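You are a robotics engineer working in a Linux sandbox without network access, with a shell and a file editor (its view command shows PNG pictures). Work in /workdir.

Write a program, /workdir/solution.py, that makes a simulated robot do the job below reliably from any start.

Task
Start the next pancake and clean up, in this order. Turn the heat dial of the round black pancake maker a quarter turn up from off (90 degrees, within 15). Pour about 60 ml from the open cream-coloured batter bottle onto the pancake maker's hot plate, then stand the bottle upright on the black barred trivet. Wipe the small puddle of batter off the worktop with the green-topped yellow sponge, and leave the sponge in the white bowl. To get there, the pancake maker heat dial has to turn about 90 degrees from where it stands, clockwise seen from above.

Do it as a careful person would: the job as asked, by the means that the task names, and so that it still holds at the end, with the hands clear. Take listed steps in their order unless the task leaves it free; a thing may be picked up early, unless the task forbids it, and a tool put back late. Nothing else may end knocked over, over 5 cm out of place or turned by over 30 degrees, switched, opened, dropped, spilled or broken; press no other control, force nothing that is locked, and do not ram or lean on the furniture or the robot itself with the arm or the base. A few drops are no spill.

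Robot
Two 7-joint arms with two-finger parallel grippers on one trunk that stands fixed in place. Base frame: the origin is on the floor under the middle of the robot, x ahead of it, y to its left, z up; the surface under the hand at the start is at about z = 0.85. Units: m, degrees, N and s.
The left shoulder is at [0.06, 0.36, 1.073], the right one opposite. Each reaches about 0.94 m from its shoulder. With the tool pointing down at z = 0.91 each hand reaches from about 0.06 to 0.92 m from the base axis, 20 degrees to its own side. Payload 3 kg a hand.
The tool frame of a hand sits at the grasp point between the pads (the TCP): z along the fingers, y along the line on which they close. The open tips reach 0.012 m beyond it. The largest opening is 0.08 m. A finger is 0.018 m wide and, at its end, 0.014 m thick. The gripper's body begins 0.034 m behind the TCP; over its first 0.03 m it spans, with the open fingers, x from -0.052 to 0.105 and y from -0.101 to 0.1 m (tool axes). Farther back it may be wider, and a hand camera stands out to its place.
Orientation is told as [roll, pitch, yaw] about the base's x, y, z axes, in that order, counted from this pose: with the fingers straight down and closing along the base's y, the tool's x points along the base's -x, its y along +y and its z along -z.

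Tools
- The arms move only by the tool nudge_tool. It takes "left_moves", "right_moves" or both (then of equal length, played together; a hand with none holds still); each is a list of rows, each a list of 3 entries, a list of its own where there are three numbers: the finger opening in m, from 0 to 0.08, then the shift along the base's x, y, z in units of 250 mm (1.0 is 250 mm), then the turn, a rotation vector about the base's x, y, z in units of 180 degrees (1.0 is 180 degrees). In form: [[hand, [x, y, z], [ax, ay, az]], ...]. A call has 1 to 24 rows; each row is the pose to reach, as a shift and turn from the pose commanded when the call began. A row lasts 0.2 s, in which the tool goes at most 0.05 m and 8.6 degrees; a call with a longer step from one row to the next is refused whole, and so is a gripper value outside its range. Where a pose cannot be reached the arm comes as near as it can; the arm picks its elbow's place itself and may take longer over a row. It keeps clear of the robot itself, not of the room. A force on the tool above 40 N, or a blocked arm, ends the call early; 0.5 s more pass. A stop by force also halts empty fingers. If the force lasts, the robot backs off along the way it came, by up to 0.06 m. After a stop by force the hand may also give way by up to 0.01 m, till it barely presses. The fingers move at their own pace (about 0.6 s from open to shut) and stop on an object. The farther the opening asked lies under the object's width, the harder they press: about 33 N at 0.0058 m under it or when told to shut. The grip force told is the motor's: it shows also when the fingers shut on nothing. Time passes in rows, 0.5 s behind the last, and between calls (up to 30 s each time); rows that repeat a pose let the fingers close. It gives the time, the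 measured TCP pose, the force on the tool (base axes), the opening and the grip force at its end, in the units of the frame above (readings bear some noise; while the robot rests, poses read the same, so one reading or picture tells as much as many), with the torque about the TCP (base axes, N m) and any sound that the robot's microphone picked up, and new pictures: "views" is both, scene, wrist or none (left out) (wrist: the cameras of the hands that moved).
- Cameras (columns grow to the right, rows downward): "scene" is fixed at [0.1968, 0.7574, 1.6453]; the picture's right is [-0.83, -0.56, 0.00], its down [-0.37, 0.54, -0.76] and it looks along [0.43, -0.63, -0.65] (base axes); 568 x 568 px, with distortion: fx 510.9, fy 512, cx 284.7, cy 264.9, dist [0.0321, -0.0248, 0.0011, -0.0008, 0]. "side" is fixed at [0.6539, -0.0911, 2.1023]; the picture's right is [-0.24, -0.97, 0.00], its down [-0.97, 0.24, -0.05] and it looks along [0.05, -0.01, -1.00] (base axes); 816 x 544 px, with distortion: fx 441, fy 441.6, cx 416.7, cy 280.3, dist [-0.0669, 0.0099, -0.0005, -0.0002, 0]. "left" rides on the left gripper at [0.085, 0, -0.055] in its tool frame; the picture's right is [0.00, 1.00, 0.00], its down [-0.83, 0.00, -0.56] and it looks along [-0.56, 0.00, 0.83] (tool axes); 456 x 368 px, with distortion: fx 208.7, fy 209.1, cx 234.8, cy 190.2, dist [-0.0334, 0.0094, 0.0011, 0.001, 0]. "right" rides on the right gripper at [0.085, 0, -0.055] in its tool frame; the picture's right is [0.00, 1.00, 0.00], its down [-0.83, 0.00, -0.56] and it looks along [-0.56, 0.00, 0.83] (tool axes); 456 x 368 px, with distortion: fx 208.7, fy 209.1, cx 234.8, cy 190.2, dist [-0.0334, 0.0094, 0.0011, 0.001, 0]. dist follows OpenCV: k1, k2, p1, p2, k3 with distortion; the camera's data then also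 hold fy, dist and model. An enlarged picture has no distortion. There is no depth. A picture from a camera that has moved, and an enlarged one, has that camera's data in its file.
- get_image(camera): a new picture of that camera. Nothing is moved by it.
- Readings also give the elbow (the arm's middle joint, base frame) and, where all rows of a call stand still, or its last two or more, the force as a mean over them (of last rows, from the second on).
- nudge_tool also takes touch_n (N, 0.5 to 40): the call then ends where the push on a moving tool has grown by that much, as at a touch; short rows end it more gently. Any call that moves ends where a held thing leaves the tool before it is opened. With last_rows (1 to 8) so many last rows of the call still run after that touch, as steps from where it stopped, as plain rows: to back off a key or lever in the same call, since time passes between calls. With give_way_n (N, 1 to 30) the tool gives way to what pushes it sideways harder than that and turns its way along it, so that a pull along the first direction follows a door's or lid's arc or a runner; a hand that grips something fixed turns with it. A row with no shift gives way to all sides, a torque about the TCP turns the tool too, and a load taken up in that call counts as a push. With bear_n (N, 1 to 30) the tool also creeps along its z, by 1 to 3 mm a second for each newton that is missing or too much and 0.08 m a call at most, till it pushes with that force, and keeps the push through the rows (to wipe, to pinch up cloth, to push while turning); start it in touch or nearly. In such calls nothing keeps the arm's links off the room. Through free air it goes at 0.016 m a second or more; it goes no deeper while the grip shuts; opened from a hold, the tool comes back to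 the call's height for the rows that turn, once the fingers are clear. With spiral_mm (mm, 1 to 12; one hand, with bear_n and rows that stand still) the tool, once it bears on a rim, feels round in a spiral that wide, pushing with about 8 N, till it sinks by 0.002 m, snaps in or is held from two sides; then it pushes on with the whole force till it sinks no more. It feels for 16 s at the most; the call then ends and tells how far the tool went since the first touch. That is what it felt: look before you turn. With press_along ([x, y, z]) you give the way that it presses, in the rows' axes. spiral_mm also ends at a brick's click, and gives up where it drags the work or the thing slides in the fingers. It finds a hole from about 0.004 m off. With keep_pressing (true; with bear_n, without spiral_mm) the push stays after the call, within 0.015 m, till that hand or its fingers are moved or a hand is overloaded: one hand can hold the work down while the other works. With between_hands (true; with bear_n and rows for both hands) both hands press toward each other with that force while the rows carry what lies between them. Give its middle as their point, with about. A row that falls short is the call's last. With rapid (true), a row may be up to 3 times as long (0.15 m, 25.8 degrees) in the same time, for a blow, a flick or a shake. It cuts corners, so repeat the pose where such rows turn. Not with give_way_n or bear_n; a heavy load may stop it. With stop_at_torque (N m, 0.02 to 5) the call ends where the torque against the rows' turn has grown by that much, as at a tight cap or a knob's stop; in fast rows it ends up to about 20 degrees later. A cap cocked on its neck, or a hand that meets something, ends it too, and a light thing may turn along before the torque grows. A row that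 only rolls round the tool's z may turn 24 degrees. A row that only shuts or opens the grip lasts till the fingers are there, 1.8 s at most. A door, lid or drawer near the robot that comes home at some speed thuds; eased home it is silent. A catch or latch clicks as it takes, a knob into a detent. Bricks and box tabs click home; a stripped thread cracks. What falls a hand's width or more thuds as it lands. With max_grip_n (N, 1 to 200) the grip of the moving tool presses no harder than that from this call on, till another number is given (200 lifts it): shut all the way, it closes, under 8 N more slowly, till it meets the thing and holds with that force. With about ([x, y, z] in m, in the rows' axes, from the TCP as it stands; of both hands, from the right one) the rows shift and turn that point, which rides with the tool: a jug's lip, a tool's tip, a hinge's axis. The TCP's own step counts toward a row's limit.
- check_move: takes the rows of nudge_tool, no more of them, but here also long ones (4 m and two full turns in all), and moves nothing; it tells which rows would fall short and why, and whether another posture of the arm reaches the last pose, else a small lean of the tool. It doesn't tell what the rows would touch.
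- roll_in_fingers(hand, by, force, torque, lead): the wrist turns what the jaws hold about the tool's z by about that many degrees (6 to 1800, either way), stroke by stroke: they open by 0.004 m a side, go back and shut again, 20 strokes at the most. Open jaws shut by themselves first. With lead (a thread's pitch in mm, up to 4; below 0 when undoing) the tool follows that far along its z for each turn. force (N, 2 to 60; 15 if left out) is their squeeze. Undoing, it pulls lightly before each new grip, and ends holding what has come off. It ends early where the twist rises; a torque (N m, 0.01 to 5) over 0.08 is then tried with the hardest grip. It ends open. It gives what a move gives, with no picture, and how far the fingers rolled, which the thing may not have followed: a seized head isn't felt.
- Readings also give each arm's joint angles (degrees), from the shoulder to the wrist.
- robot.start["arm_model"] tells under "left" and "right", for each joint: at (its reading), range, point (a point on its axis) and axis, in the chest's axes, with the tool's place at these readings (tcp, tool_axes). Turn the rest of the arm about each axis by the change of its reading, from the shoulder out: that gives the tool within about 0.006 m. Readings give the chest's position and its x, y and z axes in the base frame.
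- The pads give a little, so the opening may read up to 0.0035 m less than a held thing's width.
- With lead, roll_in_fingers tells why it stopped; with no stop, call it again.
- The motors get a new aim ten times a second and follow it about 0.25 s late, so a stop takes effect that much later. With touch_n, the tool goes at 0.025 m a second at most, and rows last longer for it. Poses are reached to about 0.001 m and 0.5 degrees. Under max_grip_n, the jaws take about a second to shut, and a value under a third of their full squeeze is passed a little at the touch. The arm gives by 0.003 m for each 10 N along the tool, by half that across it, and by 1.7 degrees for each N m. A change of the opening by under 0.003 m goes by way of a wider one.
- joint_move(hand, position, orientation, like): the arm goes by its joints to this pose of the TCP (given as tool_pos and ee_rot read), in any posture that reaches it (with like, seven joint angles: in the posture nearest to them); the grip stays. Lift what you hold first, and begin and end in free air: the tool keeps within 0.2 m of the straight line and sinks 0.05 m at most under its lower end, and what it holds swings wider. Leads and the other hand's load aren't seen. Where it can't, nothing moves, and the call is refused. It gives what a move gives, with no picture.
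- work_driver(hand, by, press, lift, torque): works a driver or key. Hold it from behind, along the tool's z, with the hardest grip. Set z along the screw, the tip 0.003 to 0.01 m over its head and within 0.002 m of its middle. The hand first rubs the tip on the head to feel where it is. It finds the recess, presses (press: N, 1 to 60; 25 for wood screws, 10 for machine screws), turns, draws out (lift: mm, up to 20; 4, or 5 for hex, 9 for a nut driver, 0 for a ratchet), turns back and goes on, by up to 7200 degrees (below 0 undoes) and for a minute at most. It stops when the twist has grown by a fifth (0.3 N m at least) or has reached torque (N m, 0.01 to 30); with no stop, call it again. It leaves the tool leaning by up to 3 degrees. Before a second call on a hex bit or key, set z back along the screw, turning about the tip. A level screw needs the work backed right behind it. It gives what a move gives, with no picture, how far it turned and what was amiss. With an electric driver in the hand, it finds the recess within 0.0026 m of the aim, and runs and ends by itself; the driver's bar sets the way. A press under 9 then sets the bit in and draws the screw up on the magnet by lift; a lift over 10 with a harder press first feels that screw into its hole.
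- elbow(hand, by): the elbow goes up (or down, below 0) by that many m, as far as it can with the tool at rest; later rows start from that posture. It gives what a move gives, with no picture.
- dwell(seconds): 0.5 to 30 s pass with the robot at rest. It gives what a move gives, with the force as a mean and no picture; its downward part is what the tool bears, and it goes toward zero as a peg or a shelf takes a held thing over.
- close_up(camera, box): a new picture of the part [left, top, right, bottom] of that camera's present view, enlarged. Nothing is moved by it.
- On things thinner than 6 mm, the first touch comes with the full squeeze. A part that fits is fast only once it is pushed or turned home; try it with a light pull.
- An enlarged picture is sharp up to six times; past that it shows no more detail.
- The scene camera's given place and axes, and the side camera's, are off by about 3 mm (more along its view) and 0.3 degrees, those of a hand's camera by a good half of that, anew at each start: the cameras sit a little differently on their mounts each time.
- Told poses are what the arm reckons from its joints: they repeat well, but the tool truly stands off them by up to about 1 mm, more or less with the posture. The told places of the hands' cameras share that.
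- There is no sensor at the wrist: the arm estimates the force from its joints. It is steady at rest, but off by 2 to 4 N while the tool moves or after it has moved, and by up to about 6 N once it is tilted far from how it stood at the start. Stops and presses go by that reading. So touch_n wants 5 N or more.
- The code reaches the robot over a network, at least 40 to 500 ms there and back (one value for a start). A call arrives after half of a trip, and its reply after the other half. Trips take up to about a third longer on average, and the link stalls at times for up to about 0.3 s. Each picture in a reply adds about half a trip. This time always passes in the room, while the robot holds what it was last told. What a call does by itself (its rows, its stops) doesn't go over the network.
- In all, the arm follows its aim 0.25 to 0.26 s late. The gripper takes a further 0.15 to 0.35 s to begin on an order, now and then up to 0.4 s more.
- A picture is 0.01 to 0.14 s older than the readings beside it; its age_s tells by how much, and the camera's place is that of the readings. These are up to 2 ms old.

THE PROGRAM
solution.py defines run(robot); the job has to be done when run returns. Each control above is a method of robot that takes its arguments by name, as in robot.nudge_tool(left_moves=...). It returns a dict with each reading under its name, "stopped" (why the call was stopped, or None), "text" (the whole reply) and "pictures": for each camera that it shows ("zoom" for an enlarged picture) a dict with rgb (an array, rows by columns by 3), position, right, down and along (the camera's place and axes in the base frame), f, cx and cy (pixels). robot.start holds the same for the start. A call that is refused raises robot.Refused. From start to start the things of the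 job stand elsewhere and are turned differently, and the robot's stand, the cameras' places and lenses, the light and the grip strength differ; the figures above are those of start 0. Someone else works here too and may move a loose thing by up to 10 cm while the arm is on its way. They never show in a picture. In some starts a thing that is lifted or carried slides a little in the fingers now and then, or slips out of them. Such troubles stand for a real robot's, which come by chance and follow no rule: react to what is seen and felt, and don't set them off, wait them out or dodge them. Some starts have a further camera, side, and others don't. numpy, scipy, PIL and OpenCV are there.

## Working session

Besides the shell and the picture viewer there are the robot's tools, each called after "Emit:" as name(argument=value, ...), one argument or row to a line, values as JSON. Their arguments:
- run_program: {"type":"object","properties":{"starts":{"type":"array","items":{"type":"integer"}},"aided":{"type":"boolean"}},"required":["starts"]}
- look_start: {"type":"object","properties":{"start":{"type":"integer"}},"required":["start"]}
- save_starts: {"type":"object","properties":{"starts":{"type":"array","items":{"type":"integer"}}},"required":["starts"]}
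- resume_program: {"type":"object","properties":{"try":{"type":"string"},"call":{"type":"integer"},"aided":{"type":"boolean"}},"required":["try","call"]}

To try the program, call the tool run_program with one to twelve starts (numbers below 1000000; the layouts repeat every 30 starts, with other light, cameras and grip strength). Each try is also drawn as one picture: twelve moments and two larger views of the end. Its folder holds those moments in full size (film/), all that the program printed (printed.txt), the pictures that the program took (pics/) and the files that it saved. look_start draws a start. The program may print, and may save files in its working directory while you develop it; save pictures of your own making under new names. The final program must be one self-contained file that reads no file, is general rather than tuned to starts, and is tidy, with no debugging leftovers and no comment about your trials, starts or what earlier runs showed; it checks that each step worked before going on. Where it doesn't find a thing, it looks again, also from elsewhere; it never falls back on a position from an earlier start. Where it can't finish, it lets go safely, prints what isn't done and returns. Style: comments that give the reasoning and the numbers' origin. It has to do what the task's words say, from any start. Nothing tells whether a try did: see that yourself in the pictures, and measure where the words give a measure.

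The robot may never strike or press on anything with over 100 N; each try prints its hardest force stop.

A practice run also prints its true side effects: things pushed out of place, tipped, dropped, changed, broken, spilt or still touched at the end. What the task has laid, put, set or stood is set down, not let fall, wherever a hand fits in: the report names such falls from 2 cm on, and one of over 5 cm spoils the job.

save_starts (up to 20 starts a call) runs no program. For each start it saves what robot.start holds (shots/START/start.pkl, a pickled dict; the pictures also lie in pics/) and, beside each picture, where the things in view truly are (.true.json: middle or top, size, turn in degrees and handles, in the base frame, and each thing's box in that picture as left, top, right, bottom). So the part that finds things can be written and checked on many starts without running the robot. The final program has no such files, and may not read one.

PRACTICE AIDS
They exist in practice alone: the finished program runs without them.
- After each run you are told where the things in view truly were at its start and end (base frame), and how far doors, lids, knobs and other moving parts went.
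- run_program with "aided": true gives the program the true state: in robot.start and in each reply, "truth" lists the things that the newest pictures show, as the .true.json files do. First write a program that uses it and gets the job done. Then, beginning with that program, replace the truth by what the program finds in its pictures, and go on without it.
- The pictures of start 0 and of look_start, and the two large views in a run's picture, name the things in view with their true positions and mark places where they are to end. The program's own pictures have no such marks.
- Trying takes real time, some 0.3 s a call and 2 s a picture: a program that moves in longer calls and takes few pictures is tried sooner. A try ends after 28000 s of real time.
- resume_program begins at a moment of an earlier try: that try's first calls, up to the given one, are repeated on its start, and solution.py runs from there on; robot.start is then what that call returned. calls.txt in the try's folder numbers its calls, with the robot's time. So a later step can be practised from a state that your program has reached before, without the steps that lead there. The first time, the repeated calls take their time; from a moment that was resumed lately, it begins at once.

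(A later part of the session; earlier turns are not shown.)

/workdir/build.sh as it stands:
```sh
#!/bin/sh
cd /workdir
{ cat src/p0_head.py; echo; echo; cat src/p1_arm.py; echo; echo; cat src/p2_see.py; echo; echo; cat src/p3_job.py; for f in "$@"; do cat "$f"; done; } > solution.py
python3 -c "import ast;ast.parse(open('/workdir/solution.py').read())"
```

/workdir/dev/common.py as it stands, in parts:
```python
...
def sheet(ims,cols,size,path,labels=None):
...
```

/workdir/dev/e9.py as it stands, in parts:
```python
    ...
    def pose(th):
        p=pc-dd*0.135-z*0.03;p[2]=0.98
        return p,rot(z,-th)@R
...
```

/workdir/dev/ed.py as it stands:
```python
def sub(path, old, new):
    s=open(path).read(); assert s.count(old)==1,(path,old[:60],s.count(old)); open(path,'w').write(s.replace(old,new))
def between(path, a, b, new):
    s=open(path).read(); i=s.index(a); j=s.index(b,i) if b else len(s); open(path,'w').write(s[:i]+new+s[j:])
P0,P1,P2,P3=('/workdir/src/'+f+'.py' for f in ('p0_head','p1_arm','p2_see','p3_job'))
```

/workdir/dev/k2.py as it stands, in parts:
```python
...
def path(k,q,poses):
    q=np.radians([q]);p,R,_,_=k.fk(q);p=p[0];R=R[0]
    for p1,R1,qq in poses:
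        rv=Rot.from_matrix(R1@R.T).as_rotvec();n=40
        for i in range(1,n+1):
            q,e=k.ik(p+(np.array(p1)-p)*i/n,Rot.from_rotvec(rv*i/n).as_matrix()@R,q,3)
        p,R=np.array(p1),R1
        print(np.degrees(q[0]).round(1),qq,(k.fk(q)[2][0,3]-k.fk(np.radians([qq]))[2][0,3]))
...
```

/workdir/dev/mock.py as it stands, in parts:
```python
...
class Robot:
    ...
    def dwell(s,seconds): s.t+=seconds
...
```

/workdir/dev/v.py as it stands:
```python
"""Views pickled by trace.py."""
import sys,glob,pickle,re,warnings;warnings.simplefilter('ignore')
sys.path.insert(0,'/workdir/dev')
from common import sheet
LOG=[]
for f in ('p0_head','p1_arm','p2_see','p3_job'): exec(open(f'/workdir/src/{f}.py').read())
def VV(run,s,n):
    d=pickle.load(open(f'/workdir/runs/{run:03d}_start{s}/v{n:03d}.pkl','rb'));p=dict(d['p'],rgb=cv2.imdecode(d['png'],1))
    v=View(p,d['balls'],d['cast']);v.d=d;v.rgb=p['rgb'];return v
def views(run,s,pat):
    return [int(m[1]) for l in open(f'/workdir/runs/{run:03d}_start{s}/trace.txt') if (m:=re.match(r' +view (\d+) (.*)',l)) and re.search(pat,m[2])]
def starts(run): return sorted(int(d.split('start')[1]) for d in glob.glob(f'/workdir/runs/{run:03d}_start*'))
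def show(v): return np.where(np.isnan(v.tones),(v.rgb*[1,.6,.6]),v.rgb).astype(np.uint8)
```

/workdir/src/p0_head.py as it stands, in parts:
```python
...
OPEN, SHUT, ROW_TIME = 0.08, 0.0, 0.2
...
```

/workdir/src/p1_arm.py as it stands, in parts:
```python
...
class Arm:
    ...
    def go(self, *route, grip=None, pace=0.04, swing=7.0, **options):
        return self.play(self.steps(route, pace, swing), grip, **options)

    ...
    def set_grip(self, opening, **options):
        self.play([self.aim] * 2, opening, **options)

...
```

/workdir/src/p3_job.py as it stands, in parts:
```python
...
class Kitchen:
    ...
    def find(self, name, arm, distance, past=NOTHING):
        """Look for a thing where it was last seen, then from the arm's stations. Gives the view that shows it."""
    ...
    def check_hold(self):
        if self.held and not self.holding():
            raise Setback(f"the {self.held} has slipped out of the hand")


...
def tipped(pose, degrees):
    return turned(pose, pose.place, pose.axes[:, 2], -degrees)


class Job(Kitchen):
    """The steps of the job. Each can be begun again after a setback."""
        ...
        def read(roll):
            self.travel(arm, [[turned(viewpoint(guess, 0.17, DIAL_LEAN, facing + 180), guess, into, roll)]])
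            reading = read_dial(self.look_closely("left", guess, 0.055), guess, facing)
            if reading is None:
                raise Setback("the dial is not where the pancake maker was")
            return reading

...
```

```bash
cd /workdir && cat > /tmp/sl.py <<'E'
import re,sys,glob
for f in sorted(glob.glob(f'/workdir/runs/{sys.argv[1]}_*/trace.txt')):
    L=open(f).read().splitlines(); out=[]; last=None
    for l in L:
        if m:=re.match(r' +t([\d.]+) (\w) \[(.*?)\] F\[(.*?)\] o[\d.]+/([\d.]+)',l):
            o=float(m[5])
            if 0.06<o<0.0798 and o!=.072 and (last is None or abs(o-last)>.00025): out.append(f"t{m[1]}{m[2]} z{float(m[3].split()[2]):.2f} {o*1000:.1f}")
            elif o>=.0798 and last and .06<last<.0798: out.append(f"t{m[1]} open |")
            last=o
        elif l.startswith('>> Set') or l.startswith('>> About'): out.append(l[3:12].upper())
        elif l.startswith('>> The bottle'): break
    print(f.split('/')[3],' '.join(out))
E
python3 /tmp/sl.py 028; grep -h "NOT REACHED\|FAILED\|heard" runs/028_*/trace.txt | cut -c1-220 | head -n 30; ls runs/028_start63/film
```

```text
028_start54 t80.9r z0.94 79.6 ABOUT 59  t126.5r z0.96 79.2 t127.5 open |
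028_start55 t83.7r z0.94 75.9 t85.5 open | t90.4r z0.95 79.0 t93.6r z1.04 76.6 SETBACK:  t101.4r z0.95 75.7 t102.6 open | ABOUT 62  t192.3 open |
028_start57 t81.5r z0.95 78.9 t82.5 open | t87.3r z0.95 79.4 t99.6r z1.04 78.5 SETBACK:  t108.0r z0.96 76.8 t111.7 open | t154.1r z0.95 75.7 t155.2 open | t160.8r z0.95 77.7 t161.8 open | t166.9r z0.94 79.4 ABOUT 59  t214.8 open |
028_start58 t83.3r z0.94 79.4 t84.5 open | t86.3r z1.04 79.0 ABOUT 65  t130.3r z0.98 77.5 t132.8 open |
028_start59 t110.3r z0.95 74.5 t112.1 open | t118.8r z0.94 79.4 ABOUT 65  t177.6 open |
028_start61 t83.5r z0.95 78.1 t84.5 open | t89.2r z0.95 79.0 t90.8 open | t95.7r z0.95 79.4 ABOUT 63  t135.1r z1.04 73.5 t136.0r z1.04 73.2 t142.5 open |
028_start62 t81.3r z0.95 79.6 ABOUT 69  t131.2 open |
028_start63 t101.9r z0.95 79.6 t105.9r z1.04 78.1 SETBACK:  t116.2 open | t170.8r z0.94 79.6 t185.3r z1.04 77.0 SETBACK:  t198.1 open | t255.2r z0.95 76.7 t256.5 open | t262.2r z0.95 77.2 t264.0 open | t269.7r z0.94 79.6 ABOUT 57  t323.5 open |
028_start64 t98.6r z0.94 79.6 t113.5r z1.04 77.6 SETBACK:  t117.9r z1.04 75.7 t125.9 open | t181.8r z0.95 79.6 ABOUT 61  t227.4r z1.04 78.0 t232.6r z0.98 76.4 t236.4 open |
028_start65 t86.2r z0.95 75.5 t87.7 open | t92.8r z0.95 77.6 t93.9 open | t99.0r z0.95 79.5 ABOUT 57  t147.3 open |
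028_start66 t80.8r z0.94 79.5 t100.5r z1.04 79.2 ABOUT 70  t132.8 open |
028_start67 t86.5r z0.95 78.4 t87.5 open | t93.0r z0.95 76.8 t94.0 open | t99.1r z0.95 79.4 ABOUT 56  t147.2 open |
00_0s.png
01_22s.png
02_48s.png
03_75s.png
04_96s.png
05_122s.png
06_150s.png
07_190s.png
08_239s.png
09_298s.png
10_356s.png
11_429s.png
```

View /workdir/runs/028_start63/film.png

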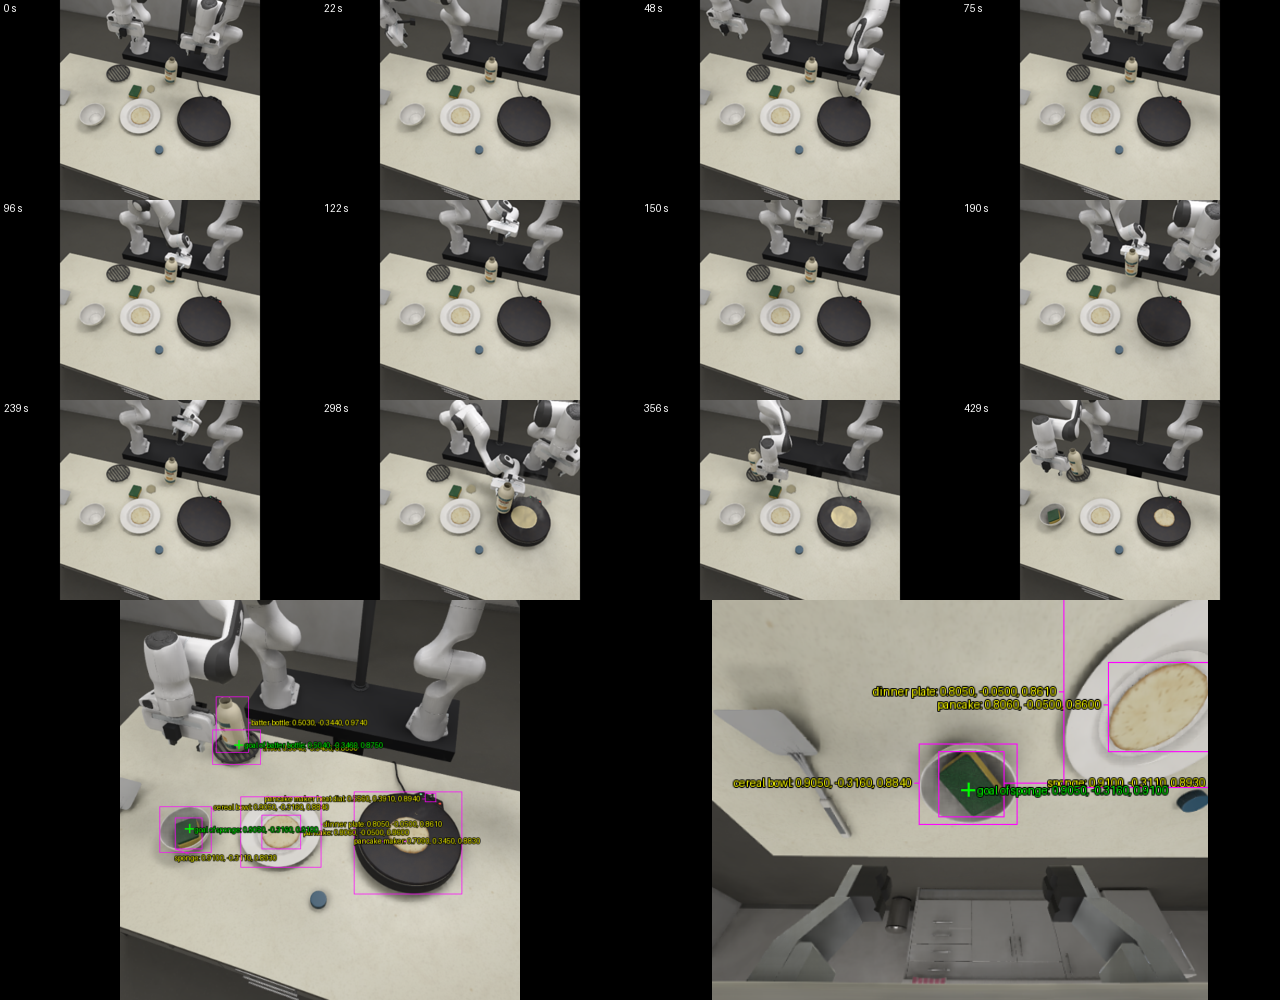

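```bash
cd /workdir && cat dev/x2.py; echo ------; cat dev/a11.py; echo ------; cat dev/f2.py; ls dev
```

```text
def _exp():
    import pickle
    tip, poured = Job.tip, Job.poured
    def level(self, n):
        L, A = self.left, self.right
        back = L.aim
        m = A.pose.place + PINCH_DEPTH * A.pose.axes[:, 2] + (BOTTLE_HEIGHT - PINCH_HEIGHT) * UP
        Rs = [tool_axes(0, 34, y) for y in (70, 90, 50, 110)]
        P = lambda R, h: Pose(m + h * UP - R @ CAMERA_PLACE, R)
        R = Rs[self.travel(L, [[P(R, .2)] for R in Rs], np.arange(4) * 1e-4)]
        pics = []
        for h, dy in ((.056, 0), (.056, .005), (.056, -.005)):
            L.move(shifted(P(R, h), dy * R[:, 1]), pace=.02)
            pics.append(self.robot.close_up(camera='left', box=[168, 135, 288, 233])['pictures']['zoom'])
        pickle.dump(pics, open(n + '.pkl', 'wb'))
        L.move(P(R, .2)); self.travel(L, [[back]])
    def tip_(self, upright):
        for t in (75, -75):
            self.right.go(tipped(upright, t), swing=5); self.robot.dwell(seconds=1); self.right.go(upright, swing=5)
        level(self, 'l0')
        tip(self, upright)
        self.robot.dwell(seconds=2); self.poured()
        level(self, 'l1')
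    def poured_(self):
        a = poured(self)
        open('flow.txt', 'a').write(f"{self.right.time:.2f} {np.degrees(np.arccos(min(1, self.right.aim.axes[2, 0]))):.2f} {np.degrees(np.arccos(min(1, self.right.pose.axes[2, 0]))):.2f} {a:.1f}\n")
        return a
    Job.tip, Job.poured = tip_, poured_
_exp()
------
import sys;sys.path.insert(0,'/workdir/dev')
from v import *
from lev import polar,fit_circle,SPOKES
ANG=np.arange(0,360,2)
def ridge(g,s1,s2): return cv2.GaussianBlur(g,(0,0),s1)-cv2.GaussianBlur(g,(0,0),s2)
def hough(R,c,span,radii,score,steps=(2,.5,.15)):
    for step in steps:
        out=[]
        for du in np.arange(-span,span+.01,step):
            for dv in np.arange(-span,span+.01,step):
                s=score(polar(R,c+[du,dv],radii));i=s.argmax();out.append((s[i],c[0]+du,c[1]+dv,radii[i]))
        best=max(out);c=np.array(best[1:3]);radii=best[3]+np.arange(-1.5,1.5,.1)*step;span=1.5*step
    return np.array(best[1:])
def mirror(p):
    g=np.log(p['rgb'].astype(np.float32).mean(2)+10)
    return hough(np.clip(ridge(g,1,3),-.01,.04),np.array([250.,205]),36,np.arange(41,49,.7),lambda P:P.mean(1))
if __name__=='__main__':
  ims=[]
  for s in (33,34,35,37,39,40,44):
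    d=f'/workdir/runs/022_start{s}/';o=[]
    for n in('l0','l1'):
        ps=pickle.load(open(d+n+'.pkl','rb'));M=np.array([mirror(p) for p in ps]);f=ps[0]['f']
        o.append(f*.0195/M[:,2]/2);print(s,n,M.round(1).tolist(),[round(p['position'][2],4) for p in ps])
        c=cv2.getRectSubPix(ps[0]['rgb'],(380,380),tuple(map(float,M[0,:2]))).astype(np.float32)
        lo,hi=np.percentile(c[70:310,70:310],[0.2,97]);ims.append((np.clip((c-lo)/(hi*1.1-lo),0,1)**.8*255).astype(np.uint8))
    print('   ',((o[1]-o[0])*5281).round(),'pool',np.loadtxt(d+'flow.txt')[-1,3])
  sheet(ims[2:8]+ims[10:12],4,(420,420),'/workdir/view/a.png')
------
import numpy as np,itertools
from scipy.optimize import least_squares
DT=.02
def curve(p,D,ts):
    V=A=0;out=[]
    for t in np.arange(-.15,15,DT):
        q=(64-V)/2.3*(t<D);V+=q*DT;A+=DT*(p[0]*q+(V/p[2]-A)/p[1]);out.append((t,A,V))
    o=np.array(out);return np.interp(ts,o[:,0],o[:,1]),V
ts=np.array([.53,1.63,2.73,3.88,5.08,6.13,7.23,8.33,11,14.7]);As=[24,70.5,105.5,136.5,156,172.5,186.5,193,203,206]
P=least_squares(lambda p:np.r_[curve(p,10,ts)[0]-As,curve(p,2.4,[3.33,7.1])[0]-[115,136]],[1,2,.3]).x
print(P,curve(P,10,ts)[0].round(),[round(curve(P,D,[0])[1],1) for D in(2.4,5,10)])
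def sim(rng,T0,depth,FLOW,a,b,sd=.25,trip=None,mode=0):
    trip=rng.uniform(.04,.5) if trip is None else trip
    tp=lambda:trip*(1+rng.exponential(.2))+(rng.uniform(0,.3) if rng.random()<.07 else 0)
    err=rng.normal(-.05,sd);gain=rng.normal(.97,.04);S=dict(t=-.15,V=0,A=0,H=[0]*30,th=T0)
    def run(dt):
        for _ in range(int(round(dt/DT))):
            q=max(64+25*(S['th']+err-90.5)-S['V'],0)/2.3;S['V']+=q*DT;S['A']+=DT*(P[0]*q+(S['V']/P[2]-S['A'])/P[1]);S['t']+=DT;S['H'].append(S['A'])
    def pic():
        run(tp());v=S['H'][-1-int(rng.uniform(.01,.14)/DT)]*gain*(1+rng.normal(0,.01));run(tp()+.12);return v*depth
    tilt=T0;run(.65);then=S['t'];am=pic();left=9;cyc=0
    while left>cyc and tilt<93:
        run(tp()/2+.35);S['th']=tilt;run(.35);cyc=S['t']-then;then=S['t']
        new=pic();flow=(new-am)/cyc;am=new
        if mode==0:
            flow-=.08*(60-am);more=np.clip((FLOW-flow)/4.5,0,1);flow=max(flow+4.5*more,1)
        else:
            more=.5*(flow<FLOW);flow=max(flow,FLOW)
        tilt+=more;left=(60-am)/flow-(a+b*cyc)
    run(tp()/2);n=round(np.clip(left,0,2)/.2)
    if n>1: run(.2);S['th']=tilt;n-=1
    run(.2*n);return S['V'],S['t'],tilt
if __name__=='__main__':
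  rng=np.random.default_rng(0)
  def show(*p,**k):
    r=np.array([sim(rng,*p,**k) for _ in range(300)]);w=np.array([sim(rng,*p,sd=.8,**k) for _ in range(300)])
    print(p,k,'V',np.percentile(r[:,0],[1,10,50,90,99]).round(),'D',np.percentile(r[:,1],[50,99]).round(1),'wide',np.percentile(w[:,0],[1,10,50,90,99]).round())
  show(90.5,.36,7,.4,.6)
  for T0 in(90.5,90.8):
    for depth in(.31,.33): show(T0,depth,7,.4,.6);show(T0,depth,7,1,.6)
    for F in(5,7):
      for a in(.4,1): show(T0,.31,F,a,.6,mode=1)
a1.py
a10.py
a11.py
a12.py
a13.py
a14.py
a2.py
a3.py
a4.py
a5.py
a6.py
a7.py
a8.py
a9.py
common.py
e1.py
e10.py
e11.py
e12.py
e13.py
e2.py
e3.py
e4.py
e5.py
e6.py
e7.py
e8.py
e9.py
ed.py
f1.py
f2.py
g1.py
g2.py
h.py
k1.py
k2.py
k3.py
k4.py
k5.py
k6.py
kin.py
lev.py
lib0.py
list.py
m1.py
mk3.sh
mock.py
reg.py
s1.py
trace.py
v.py
x1.py
x2.py
x3.py
```

```bash
cd /workdir && cat > /tmp/e2.py <<'E'
import sys; sys.path.insert(0,'/workdir/dev')
from v import *
ims=[];lab=[]
for s in starts(28):
    f=sorted(glob.glob(f'/workdir/runs/028_start{s}/film/*.png'))[-1]
    im=cv2.imread(f)[...,::-1]; h,w=im.shape[:2]; ims.append(im[int(h*.15):int(h*.85)]);lab.append(f'{s} {f[-8:-4]}')
print(h,w)
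sheet(ims,3,(500,350),'/tmp/a.png',lab)
E
python3 /tmp/e2.py
```

```text
400 640
```

View /tmp/a.png

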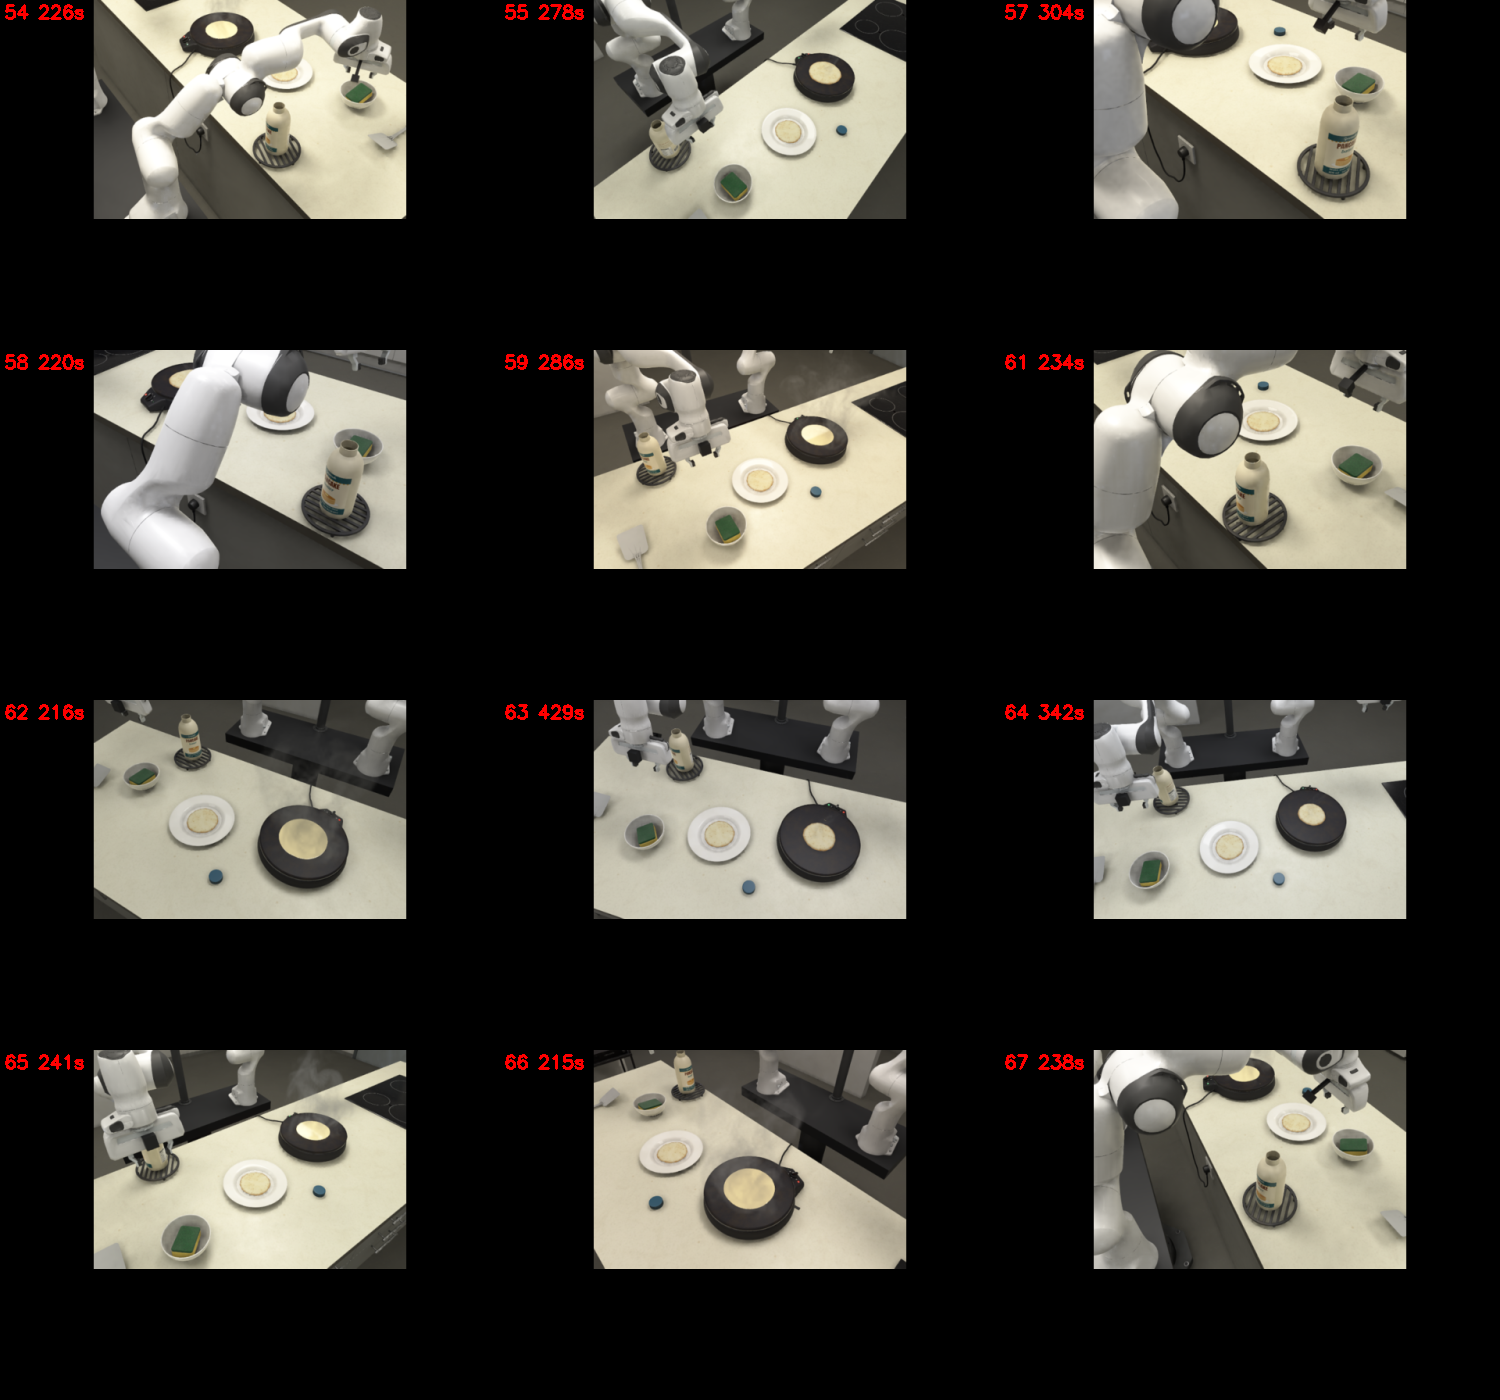

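```bash
cd /workdir && cat > /tmp/pt.py <<'E'
import re,sys,glob
for f in sorted(glob.glob(f'/workdir/runs/{sys.argv[1]}_*/trace.txt')):
    L=open(f).read().splitlines(); out=[]; t0=None
    for a,l in zip(L,L[1:]):
        if m:=re.match(r' +t([\d.]+) ',l): t=float(m[1])
        if l.startswith('>> The heat'): td=t
        if l.startswith('    batter') and 'poured' in a and float(l.split()[1])>=0:
            if 'tip' in a:
                t0=t0 or t; out.append(f"{t-t0:.1f}s:{float(l.split()[1]):.0f}")
            elif t0: out.append(f"| end {t-t0:.1f} {float(l.split()[1]):.0f}")
    print(f.split('/')[3],f'after {t0-td:.0f}s',' '.join(out))
E
python3 /tmp/pt.py 028; python3 - <<'E'
import sys; sys.path.insert(0,'/workdir/dev')
from ed import *
s=open('/workdir/dev/x2.py').read()
s=s.replace('''        for t in (75, -75):
            self.right.go(tipped(upright, t), swing=5); self.robot.dwell(seconds=1); self.right.go(upright, swing=5)
''','')
s=s.replace('''    Job.tip, Job.poured = tip_, poured_
''','''    Job.tip, Job.poured = tip_, poured_
    # let the sponge fall once, to practise finding it again
    bw, lv, st = Job.batter_on_worktop, Job.leave_sponge, {}
    def drop(self):
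        st['done'] = 1
        self.right.set_grip(OPEN); self.right.set_grip(SHUT); print('DROPPED at', self.right.pose.place)
    def bw_(self, *a):
        r = bw(self, *a)
        if self.held == 'sponge' and not st and int(self.robot.start['left_tool_pos'][0] * 1e4) % 2: drop(self); self.check_hold()
        return r
    def lv_(self):
        if not st:
            self.find('bowl', self.right, 0.38); drop(self); self.check_hold()
        lv(self)
    Job.batter_on_worktop, Job.leave_sponge = bw_, lv_
''')
open('/workdir/dev/x4.py','w').write(s)
E
./build.sh dev/x4.py dev/trace.py
```

```text
028_start54 after 45s 0.0s:26 0.9s:75 1.9s:115 | end 7.6 189
028_start55 after 104s 0.0s:28 1.0s:79 2.0s:110 3.1s:141 | end 8.6 199
028_start57 after 130s 0.0s:30 1.0s:84 2.0s:125 | end 7.3 191
028_start58 after 46s 0.0s:28 1.0s:74 2.1s:111 3.1s:141 | end 8.5 209
028_start59 after 73s 0.0s:50 2.0s:133 | end 8.0 211
028_start61 after 58s 0.0s:24 1.1s:73 2.1s:109 3.1s:136 4.2s:160 | end 9.2 204
028_start62 after 44s 0.0s:28 1.1s:76 2.0s:114 3.0s:139 4.0s:159 | end 9.5 222
028_start63 after 227s 0.0s:40 1.5s:106 | end 7.8 185
028_start64 after 140s 0.0s:40 1.8s:113 | end 8.3 198
028_start65 after 61s 0.0s:32 1.2s:95 | end 6.8 184
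028_start66 after 46s 0.0s:23 1.0s:62 2.0s:89 3.0s:114 4.1s:135 5.1s:152 | end 10.4 226
028_start67 after 61s 0.0s:28 1.1s:88 | end 6.9 181
```

Emit:
run_program(
  starts=[54,59,62,65,66,67,45,46,47,49],
)

```text
start 54: the program ran to its end; ended at 294 s after 200 calls; force stops 0; side effects: sponge was dropped, not set down; picture: runs/029_start54/film.png
truly, at the start (base frame, m): pancake maker heat dial middle [0.556, 0.341, 0.894], turned to 0.0 degrees (shut 0.0, open 180.0); batter bottle middle [0.449, -0.013, 0.956], turned -81.0 degrees; pancake maker middle [0.709, 0.295, 0.883], turned 163.0 degrees; trivet middle [0.491, -0.437, 0.859], turned 73.0 degrees; sponge middle [0.485, -0.25, 0.866]; cereal bowl middle [0.923, -0.428, 0.884], turned -52.0 degrees
truly, at the end (base frame, m): pancake maker heat dial middle [0.556, 0.341, 0.894], turned to 89.7 degrees (shut 0.0, open 180.0); batter bottle middle [0.492, -0.434, 0.974], turned -110.0 degrees; pancake maker middle [0.709, 0.295, 0.883], turned 163.0 degrees; trivet middle [0.491, -0.437, 0.859], turned 73.0 degrees; sponge middle [0.802, -0.429, 0.887]; cereal bowl middle [0.923, -0.428, 0.884], turned -52.0 degrees; grey turner middle [0.945, -0.65, 0.879], turned 180.0 degrees; pancake middle [0.806, -0.1, 0.86]; dinner plate middle [0.805, -0.1, 0.861], turned 180.0 degrees
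truly, parts that move: pancake maker heat dial turns from 0 (shut) to 180 (open) degrees: 0 at the start, 0 to 89.7 on the way, 89.7 at the end
The heat dial stands at 90 degrees.
About 65 ml of batter are on the hot plate.
The bottle stands on the trivet.
The puddle is wiped up.
DROPPED at [ 0.8001 -0.4271  1.1519]
Setback: the sponge has slipped out of the hand.
Setback: the sponge is no longer where it was.
Setback: the sponge is no longer where it was.

start 59: the program ran to its end; ended at 320 s after 171 calls; force stops 0; side effects: sponge was dropped, not set down; sponge was laid on the spill, not wiped over it; picture: runs/029_start59/film.png
truly, at the start (base frame, m): pancake maker heat dial middle [0.456, 0.441, 0.894], turned to 0.0 degrees (shut 0.0, open 180.0); batter bottle middle [0.367, 0.068, 0.956], turned 77.0 degrees; pancake maker middle [0.609, 0.395, 0.883], turned 163.0 degrees; trivet middle [0.416, -0.392, 0.859], turned 96.0 degrees; sponge middle [0.54, -0.1, 0.866]; cereal bowl middle [0.854, -0.237, 0.884], turned 108.0 degrees; pancake middle [0.706, 0.0, 0.86]; dinner plate middle [0.705, 0.0, 0.861], turned 180.0 degrees
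truly, at the end (base frame, m): pancake maker heat dial middle [0.456, 0.441, 0.894], turned to 90.1 degrees (shut 0.0, open 180.0); batter bottle middle [0.419, -0.389, 0.974], turned 26.0 degrees; pancake maker middle [0.609, 0.395, 0.883], turned 163.0 degrees; trivet middle [0.416, -0.392, 0.859], turned 96.0 degrees; sponge middle [0.53, -0.006, 0.876]; cereal bowl middle [0.854, -0.237, 0.884], turned 108.0 degrees; pancake middle [0.706, 0.0, 0.86]; dinner plate middle [0.705, 0.0, 0.861], turned 180.0 degrees; bottle cap middle [0.88, 0.18, 0.859], turned 180.0 degrees
truly, parts that move: pancake maker heat dial turns from 0 (shut) to 180 (open) degrees: 0 at the start, 0 to 90.1 on the way, 90.1 at the end
The heat dial stands at 90 degrees.
About 59 ml of batter are on the hot plate.
The bottle stands on the trivet.
DROPPED at [ 0.5259 -0.0098  1.119 ]
Setback: the sponge has slipped out of the hand.
Setback: the sponge is no longer where it was.
Setback: the sponge is no longer where it was.

start 62: the program ran to its end; ended at 292 s after 198 calls; force stops 0; side effects: none; picture: runs/029_start62/film.png
truly, at the start (base frame, m): pancake maker heat dial middle [0.606, 0.292, 0.894], turned to 0.0 degrees (shut 0.0, open 180.0); batter bottle middle [0.505, -0.081, 0.956], turned 140.0 degrees; pancake maker middle [0.759, 0.245, 0.883], turned 163.0 degrees; trivet middle [0.556, -0.421, 0.859], turned 86.0 degrees; sponge middle [0.69, -0.25, 0.866]; cereal bowl middle [0.806, -0.496, 0.884], turned -64.0 degrees
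truly, at the end (base frame, m): pancake maker heat dial middle [0.606, 0.292, 0.894], turned to 89.0 degrees (shut 0.0, open 180.0); batter bottle middle [0.552, -0.421, 0.974], turned 149.0 degrees; pancake maker middle [0.759, 0.245, 0.883], turned 163.0 degrees; trivet middle [0.556, -0.421, 0.859], turned 86.0 degrees; sponge middle [0.809, -0.498, 0.891]; cereal bowl middle [0.806, -0.496, 0.884], turned -64.0 degrees
truly, parts that move: pancake maker heat dial turns from 0 (shut) to 180 (open) degrees: 0 at the start, 0 to 89.1 on the way, 89 at the end
The heat dial stands at 88 degrees.
About 62 ml of batter are on the hot plate.
The bottle stands on the trivet.
DROPPED at [ 0.6679 -0.1608  1.1195]
Setback: the sponge has slipped out of the hand.
The puddle is wiped up.
The sponge lies in the bowl.
The job is done.

start 65: the program ran to its end; ended at 328 s after 213 calls; force stops 0; side effects: sponge was dropped, not set down; picture: runs/029_start65/film.png
truly, at the start (base frame, m): pancake maker heat dial middle [0.556, 0.341, 0.894], turned to 0.0 degrees (shut 0.0, open 180.0); batter bottle middle [0.477, -0.008, 0.956], turned 9.0 degrees; pancake maker middle [0.709, 0.295, 0.883], turned 163.0 degrees; trivet middle [0.486, -0.385, 0.859], turned -27.0 degrees; sponge middle [0.64, -0.2, 0.866]; cereal bowl middle [0.898, -0.426, 0.884], turned 149.0 degrees
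truly, at the end (base frame, m): pancake maker heat dial middle [0.556, 0.341, 0.894], turned to 89.4 degrees (shut 0.0, open 180.0); batter bottle middle [0.485, -0.384, 0.974], turned -20.0 degrees; pancake maker middle [0.709, 0.295, 0.883], turned 163.0 degrees; trivet middle [0.486, -0.385, 0.859], turned -27.0 degrees; sponge middle [0.778, -0.429, 0.866]; cereal bowl middle [0.898, -0.426, 0.884], turned 149.0 degrees; grey turner middle [0.945, -0.65, 0.879], turned 180.0 degrees; pancake middle [0.806, -0.1, 0.86]; dinner plate middle [0.805, -0.1, 0.861], turned 180.0 degrees
truly, parts that move: pancake maker heat dial turns from 0 (shut) to 180 (open) degrees: 0 at the start, 0 to 89.4 on the way, 89.4 at the end; second tool unit drawer slides from 0 (shut) to 475 (open) mm: 0 at the start, 0 to 0 on the way, 0 at the end
The heat dial stands at 88 degrees.
About 57 ml of batter are on the hot plate.
The bottle stands on the trivet.
The puddle is wiped up.
DROPPED at [ 0.7776 -0.4251  1.1508]
Setback: the sponge has slipped out of the hand.
Setback: the sponge is no longer where it was.
Setback: the sponge is no longer where it was.

start 66: the program ran to its end; ended at 262 s after 177 calls; force stops 0; side effects: sponge tipped; sponge was dropped, not set down; picture: runs/029_start66/film.png
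truly, at the start (base frame, m): pancake maker heat dial middle [0.606, 0.292, 0.894], turned to 0.0 degrees (shut 0.0, open 180.0); batter bottle middle [0.484, -0.143, 0.956], turned -179.0 degrees; pancake maker middle [0.759, 0.245, 0.883], turned 163.0 degrees; trivet middle [0.539, -0.502, 0.859], turned -180.0 degrees; sponge middle [0.568, -0.301, 0.866]; cereal bowl middle [0.772, -0.465, 0.884], turned 101.0 degrees
truly, at the end (base frame, m): pancake maker heat dial middle [0.606, 0.292, 0.894], turned to 89.7 degrees (shut 0.0, open 180.0); batter bottle middle [0.544, -0.5, 0.974], turned -167.0 degrees; pancake maker middle [0.759, 0.245, 0.883], turned 163.0 degrees; trivet middle [0.539, -0.502, 0.859], turned -180.0 degrees; sponge middle [0.806, -0.464, 0.904]; cereal bowl middle [0.772, -0.465, 0.884], turned 101.0 degrees
truly, parts that move: pancake maker heat dial turns from 0 (shut) to 180 (open) degrees: 0 at the start, 0 to 89.9 on the way, 89.7 at the end
The heat dial stands at 89 degrees.
About 67 ml of batter are on the hot plate.
The bottle stands on the trivet.
The puddle is wiped up.
DROPPED at [ 0.7367 -0.4612  1.1715]
Setback: the sponge has slipped out of the hand.
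The job is done.

start 67: the program ran to its end; ended at 310 s after 201 calls; force stops 0; side effects: none; picture: runs/029_start67/film.png
truly, at the start (base frame, m): pancake maker heat dial middle [0.556, 0.342, 0.894], turned to 0.0 degrees (shut 0.0, open 180.0); batter bottle middle [0.441, 0.002, 0.956], turned -36.0 degrees; pancake maker middle [0.709, 0.295, 0.883], turned 163.0 degrees; trivet middle [0.513, -0.412, 0.859], turned -131.0 degrees; sponge middle [0.497, -0.219, 0.866]; cereal bowl middle [0.896, -0.342, 0.884], turned 100.0 degrees
truly, at the end (base frame, m): pancake maker heat dial middle [0.556, 0.342, 0.894], turned to 88.8 degrees (shut 0.0, open 180.0); batter bottle middle [0.511, -0.41, 0.974], turned -80.0 degrees; pancake maker middle [0.709, 0.295, 0.883], turned 163.0 degrees; trivet middle [0.513, -0.412, 0.859], turned -131.0 degrees; sponge middle [0.901, -0.346, 0.892]; cereal bowl middle [0.896, -0.342, 0.884], turned 100.0 degrees; pancake middle [0.806, -0.1, 0.86]; dinner plate middle [0.805, -0.1, 0.861], turned 180.0 degrees
truly, parts that move: pancake maker heat dial turns from 0 (shut) to 180 (open) degrees: 0 at the start, 0 to 88.8 on the way, 88.8 at the end
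The heat dial stands at 88 degrees.
About 54 ml of batter are on the hot plate.
The bottle stands on the trivet.
DROPPED at [ 0.6199 -0.1095  1.1194]
Setback: the sponge has slipped out of the hand.
The puddle is wiped up.
The sponge lies in the bowl.
The job is done.

start 45: the program ran to its end; ended at 342 s after 168 calls; force stops 0; side effects: sponge tipped; sponge was dropped, not set down; picture: runs/029_start45/film.png
truly, at the start (base frame, m): pancake maker heat dial middle [0.556, 0.392, 0.894], turned to 0.0 degrees (shut 0.0, open 180.0); batter bottle middle [0.509, 0.048, 0.956], turned 80.0 degrees; pancake maker middle [0.709, 0.345, 0.883], turned 163.0 degrees; trivet middle [0.503, -0.324, 0.859], turned -166.0 degrees; sponge middle [0.64, -0.15, 0.866]; cereal bowl middle [0.789, -0.398, 0.884], turned -11.0 degrees
truly, at the end (base frame, m): pancake maker heat dial middle [0.556, 0.392, 0.894], turned to 89.8 degrees (shut 0.0, open 180.0); batter bottle middle [0.505, -0.325, 0.974], turned 87.0 degrees; pancake maker middle [0.709, 0.345, 0.883], turned 163.0 degrees; trivet middle [0.503, -0.324, 0.859], turned -166.0 degrees; sponge middle [0.823, -0.399, 0.905]; cereal bowl middle [0.789, -0.398, 0.884], turned -11.0 degrees; grey turner middle [0.945, -0.6, 0.879], turned 180.0 degrees
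truly, parts that move: pancake maker heat dial turns from 0 (shut) to 180 (open) degrees: 0 at the start, 0 to 89.8 on the way, 89.8 at the end
The heat dial stands at 90 degrees.
About 56 ml of batter are on the hot plate.
The bottle stands on the trivet.
The puddle is wiped up.
DROPPED at [ 0.753  -0.396   1.1712]
Setback: the sponge has slipped out of the hand.
The job is done.

start 46: the program ran to its end; ended at 268 s after 168 calls; force stops 0; side effects: sponge tipped; sponge was dropped, not set down; picture: runs/029_start46/film.png
truly, at the start (base frame, m): pancake maker heat dial middle [0.506, 0.392, 0.894], turned to 0.0 degrees (shut 0.0, open 180.0); batter bottle middle [0.396, -0.039, 0.956], turned 99.0 degrees; pancake maker middle [0.659, 0.345, 0.883], turned 163.0 degrees; trivet middle [0.436, -0.371, 0.859], turned 7.0 degrees; sponge middle [0.649, -0.28, 0.866]; cereal bowl middle [0.807, -0.32, 0.884], turned 105.0 degrees; bottle cap middle [0.93, 0.13, 0.859], turned -180.0 degrees; pancake middle [0.756, -0.05, 0.86]
truly, at the end (base frame, m): pancake maker heat dial middle [0.506, 0.392, 0.894], turned to 90.9 degrees (shut 0.0, open 180.0); batter bottle middle [0.434, -0.371, 0.974], turned 58.0 degrees; pancake maker middle [0.659, 0.345, 0.883], turned 163.0 degrees; trivet middle [0.436, -0.371, 0.859], turned 7.0 degrees; sponge middle [0.841, -0.319, 0.905]; cereal bowl middle [0.807, -0.32, 0.884], turned 105.0 degrees; pancake middle [0.756, -0.05, 0.86]; dinner plate middle [0.755, -0.05, 0.861], turned 180.0 degrees; grey turner middle [0.895, -0.6, 0.879], turned 180.0 degrees
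truly, parts that move: pancake maker heat dial turns from 0 (shut) to 180 (open) degrees: 0 at the start, 0 to 90.9 on the way, 90.9 at the end
The heat dial stands at 90 degrees.
About 60 ml of batter are on the hot plate.
The bottle stands on the trivet.
The puddle is wiped up.
DROPPED at [ 0.7686 -0.3205  1.1717]
Setback: the sponge has slipped out of the hand.
The job is done.

start 47: the program ran to its end; ended at 267 s after 172 calls; force stops 0; side effects: sponge tipped; sponge was dropped, not set down; picture: runs/029_start47/film.png
truly, at the start (base frame, m): pancake maker heat dial middle [0.506, 0.341, 0.894], turned to 0.0 degrees (shut 0.0, open 180.0); batter bottle middle [0.397, -0.045, 0.956], turned -43.0 degrees; pancake maker middle [0.659, 0.295, 0.883], turned 163.0 degrees; trivet middle [0.475, -0.356, 0.859], turned -9.0 degrees; sponge middle [0.59, -0.2, 0.866]; cereal bowl middle [0.68, -0.415, 0.884], turned 0.0 degrees; pancake middle [0.756, -0.1, 0.86]; dinner plate middle [0.755, -0.1, 0.861], turned 180.0 degrees
truly, at the end (base frame, m): pancake maker heat dial middle [0.506, 0.341, 0.894], turned to 89.9 degrees (shut 0.0, open 180.0); batter bottle middle [0.475, -0.352, 0.974], turned -52.0 degrees; pancake maker middle [0.659, 0.295, 0.883], turned 163.0 degrees; trivet middle [0.475, -0.356, 0.859], turned -9.0 degrees; sponge middle [0.65, -0.406, 0.904]; cereal bowl middle [0.68, -0.415, 0.884], turned 0.0 degrees; pancake middle [0.756, -0.1, 0.86]; dinner plate middle [0.755, -0.1, 0.861], turned 180.0 degrees
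truly, parts that move: pancake maker heat dial turns from 0 (shut) to 180 (open) degrees: 0 at the start, 0 to 89.9 on the way, 89.9 at the end
The heat dial stands at 90 degrees.
About 57 ml of batter are on the hot plate.
The bottle stands on the trivet.
The puddle is wiped up.
DROPPED at [ 0.7287 -0.4117  1.1688]
Setback: the sponge has slipped out of the hand.
The job is done.

start 49: the program ran to its end; ended at 318 s after 211 calls; force stops 0; side effects: none; picture: runs/029_start49/film.png
truly, at the start (base frame, m): pancake maker heat dial middle [0.556, 0.342, 0.894], turned to 0.0 degrees (shut 0.0, open 180.0); batter bottle middle [0.443, -0.135, 0.956], turned -119.0 degrees; pancake maker middle [0.709, 0.295, 0.883], turned 163.0 degrees; trivet middle [0.51, -0.3, 0.859], turned -180.0 degrees; sponge middle [0.64, -0.2, 0.866]; cereal bowl middle [0.732, -0.379, 0.884], turned -133.0 degrees
truly, at the end (base frame, m): pancake maker heat dial middle [0.556, 0.341, 0.894], turned to 89.0 degrees (shut 0.0, open 180.0); batter bottle middle [0.508, -0.302, 0.974], turned -89.0 degrees; pancake maker middle [0.709, 0.295, 0.883], turned 163.0 degrees; trivet middle [0.51, -0.3, 0.859], turned -180.0 degrees; sponge middle [0.733, -0.38, 0.89]; cereal bowl middle [0.732, -0.379, 0.884], turned -133.0 degrees; pancake middle [0.806, -0.1, 0.86]; dinner plate middle [0.805, -0.1, 0.861], turned -180.0 degrees
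truly, parts that move: pancake maker heat dial turns from 0 (shut) to 180 (open) degrees: 0 at the start, 0 to 89 on the way, 89 at the end
The heat dial stands at 88 degrees.
About 62 ml of batter are on the hot plate.
The bottle stands on the trivet.
DROPPED at [ 0.6214 -0.1109  1.1192]
Setback: the sponge has slipped out of the hand.
The puddle is wiped up.
The sponge lies in the bowl.
The job is done.
```

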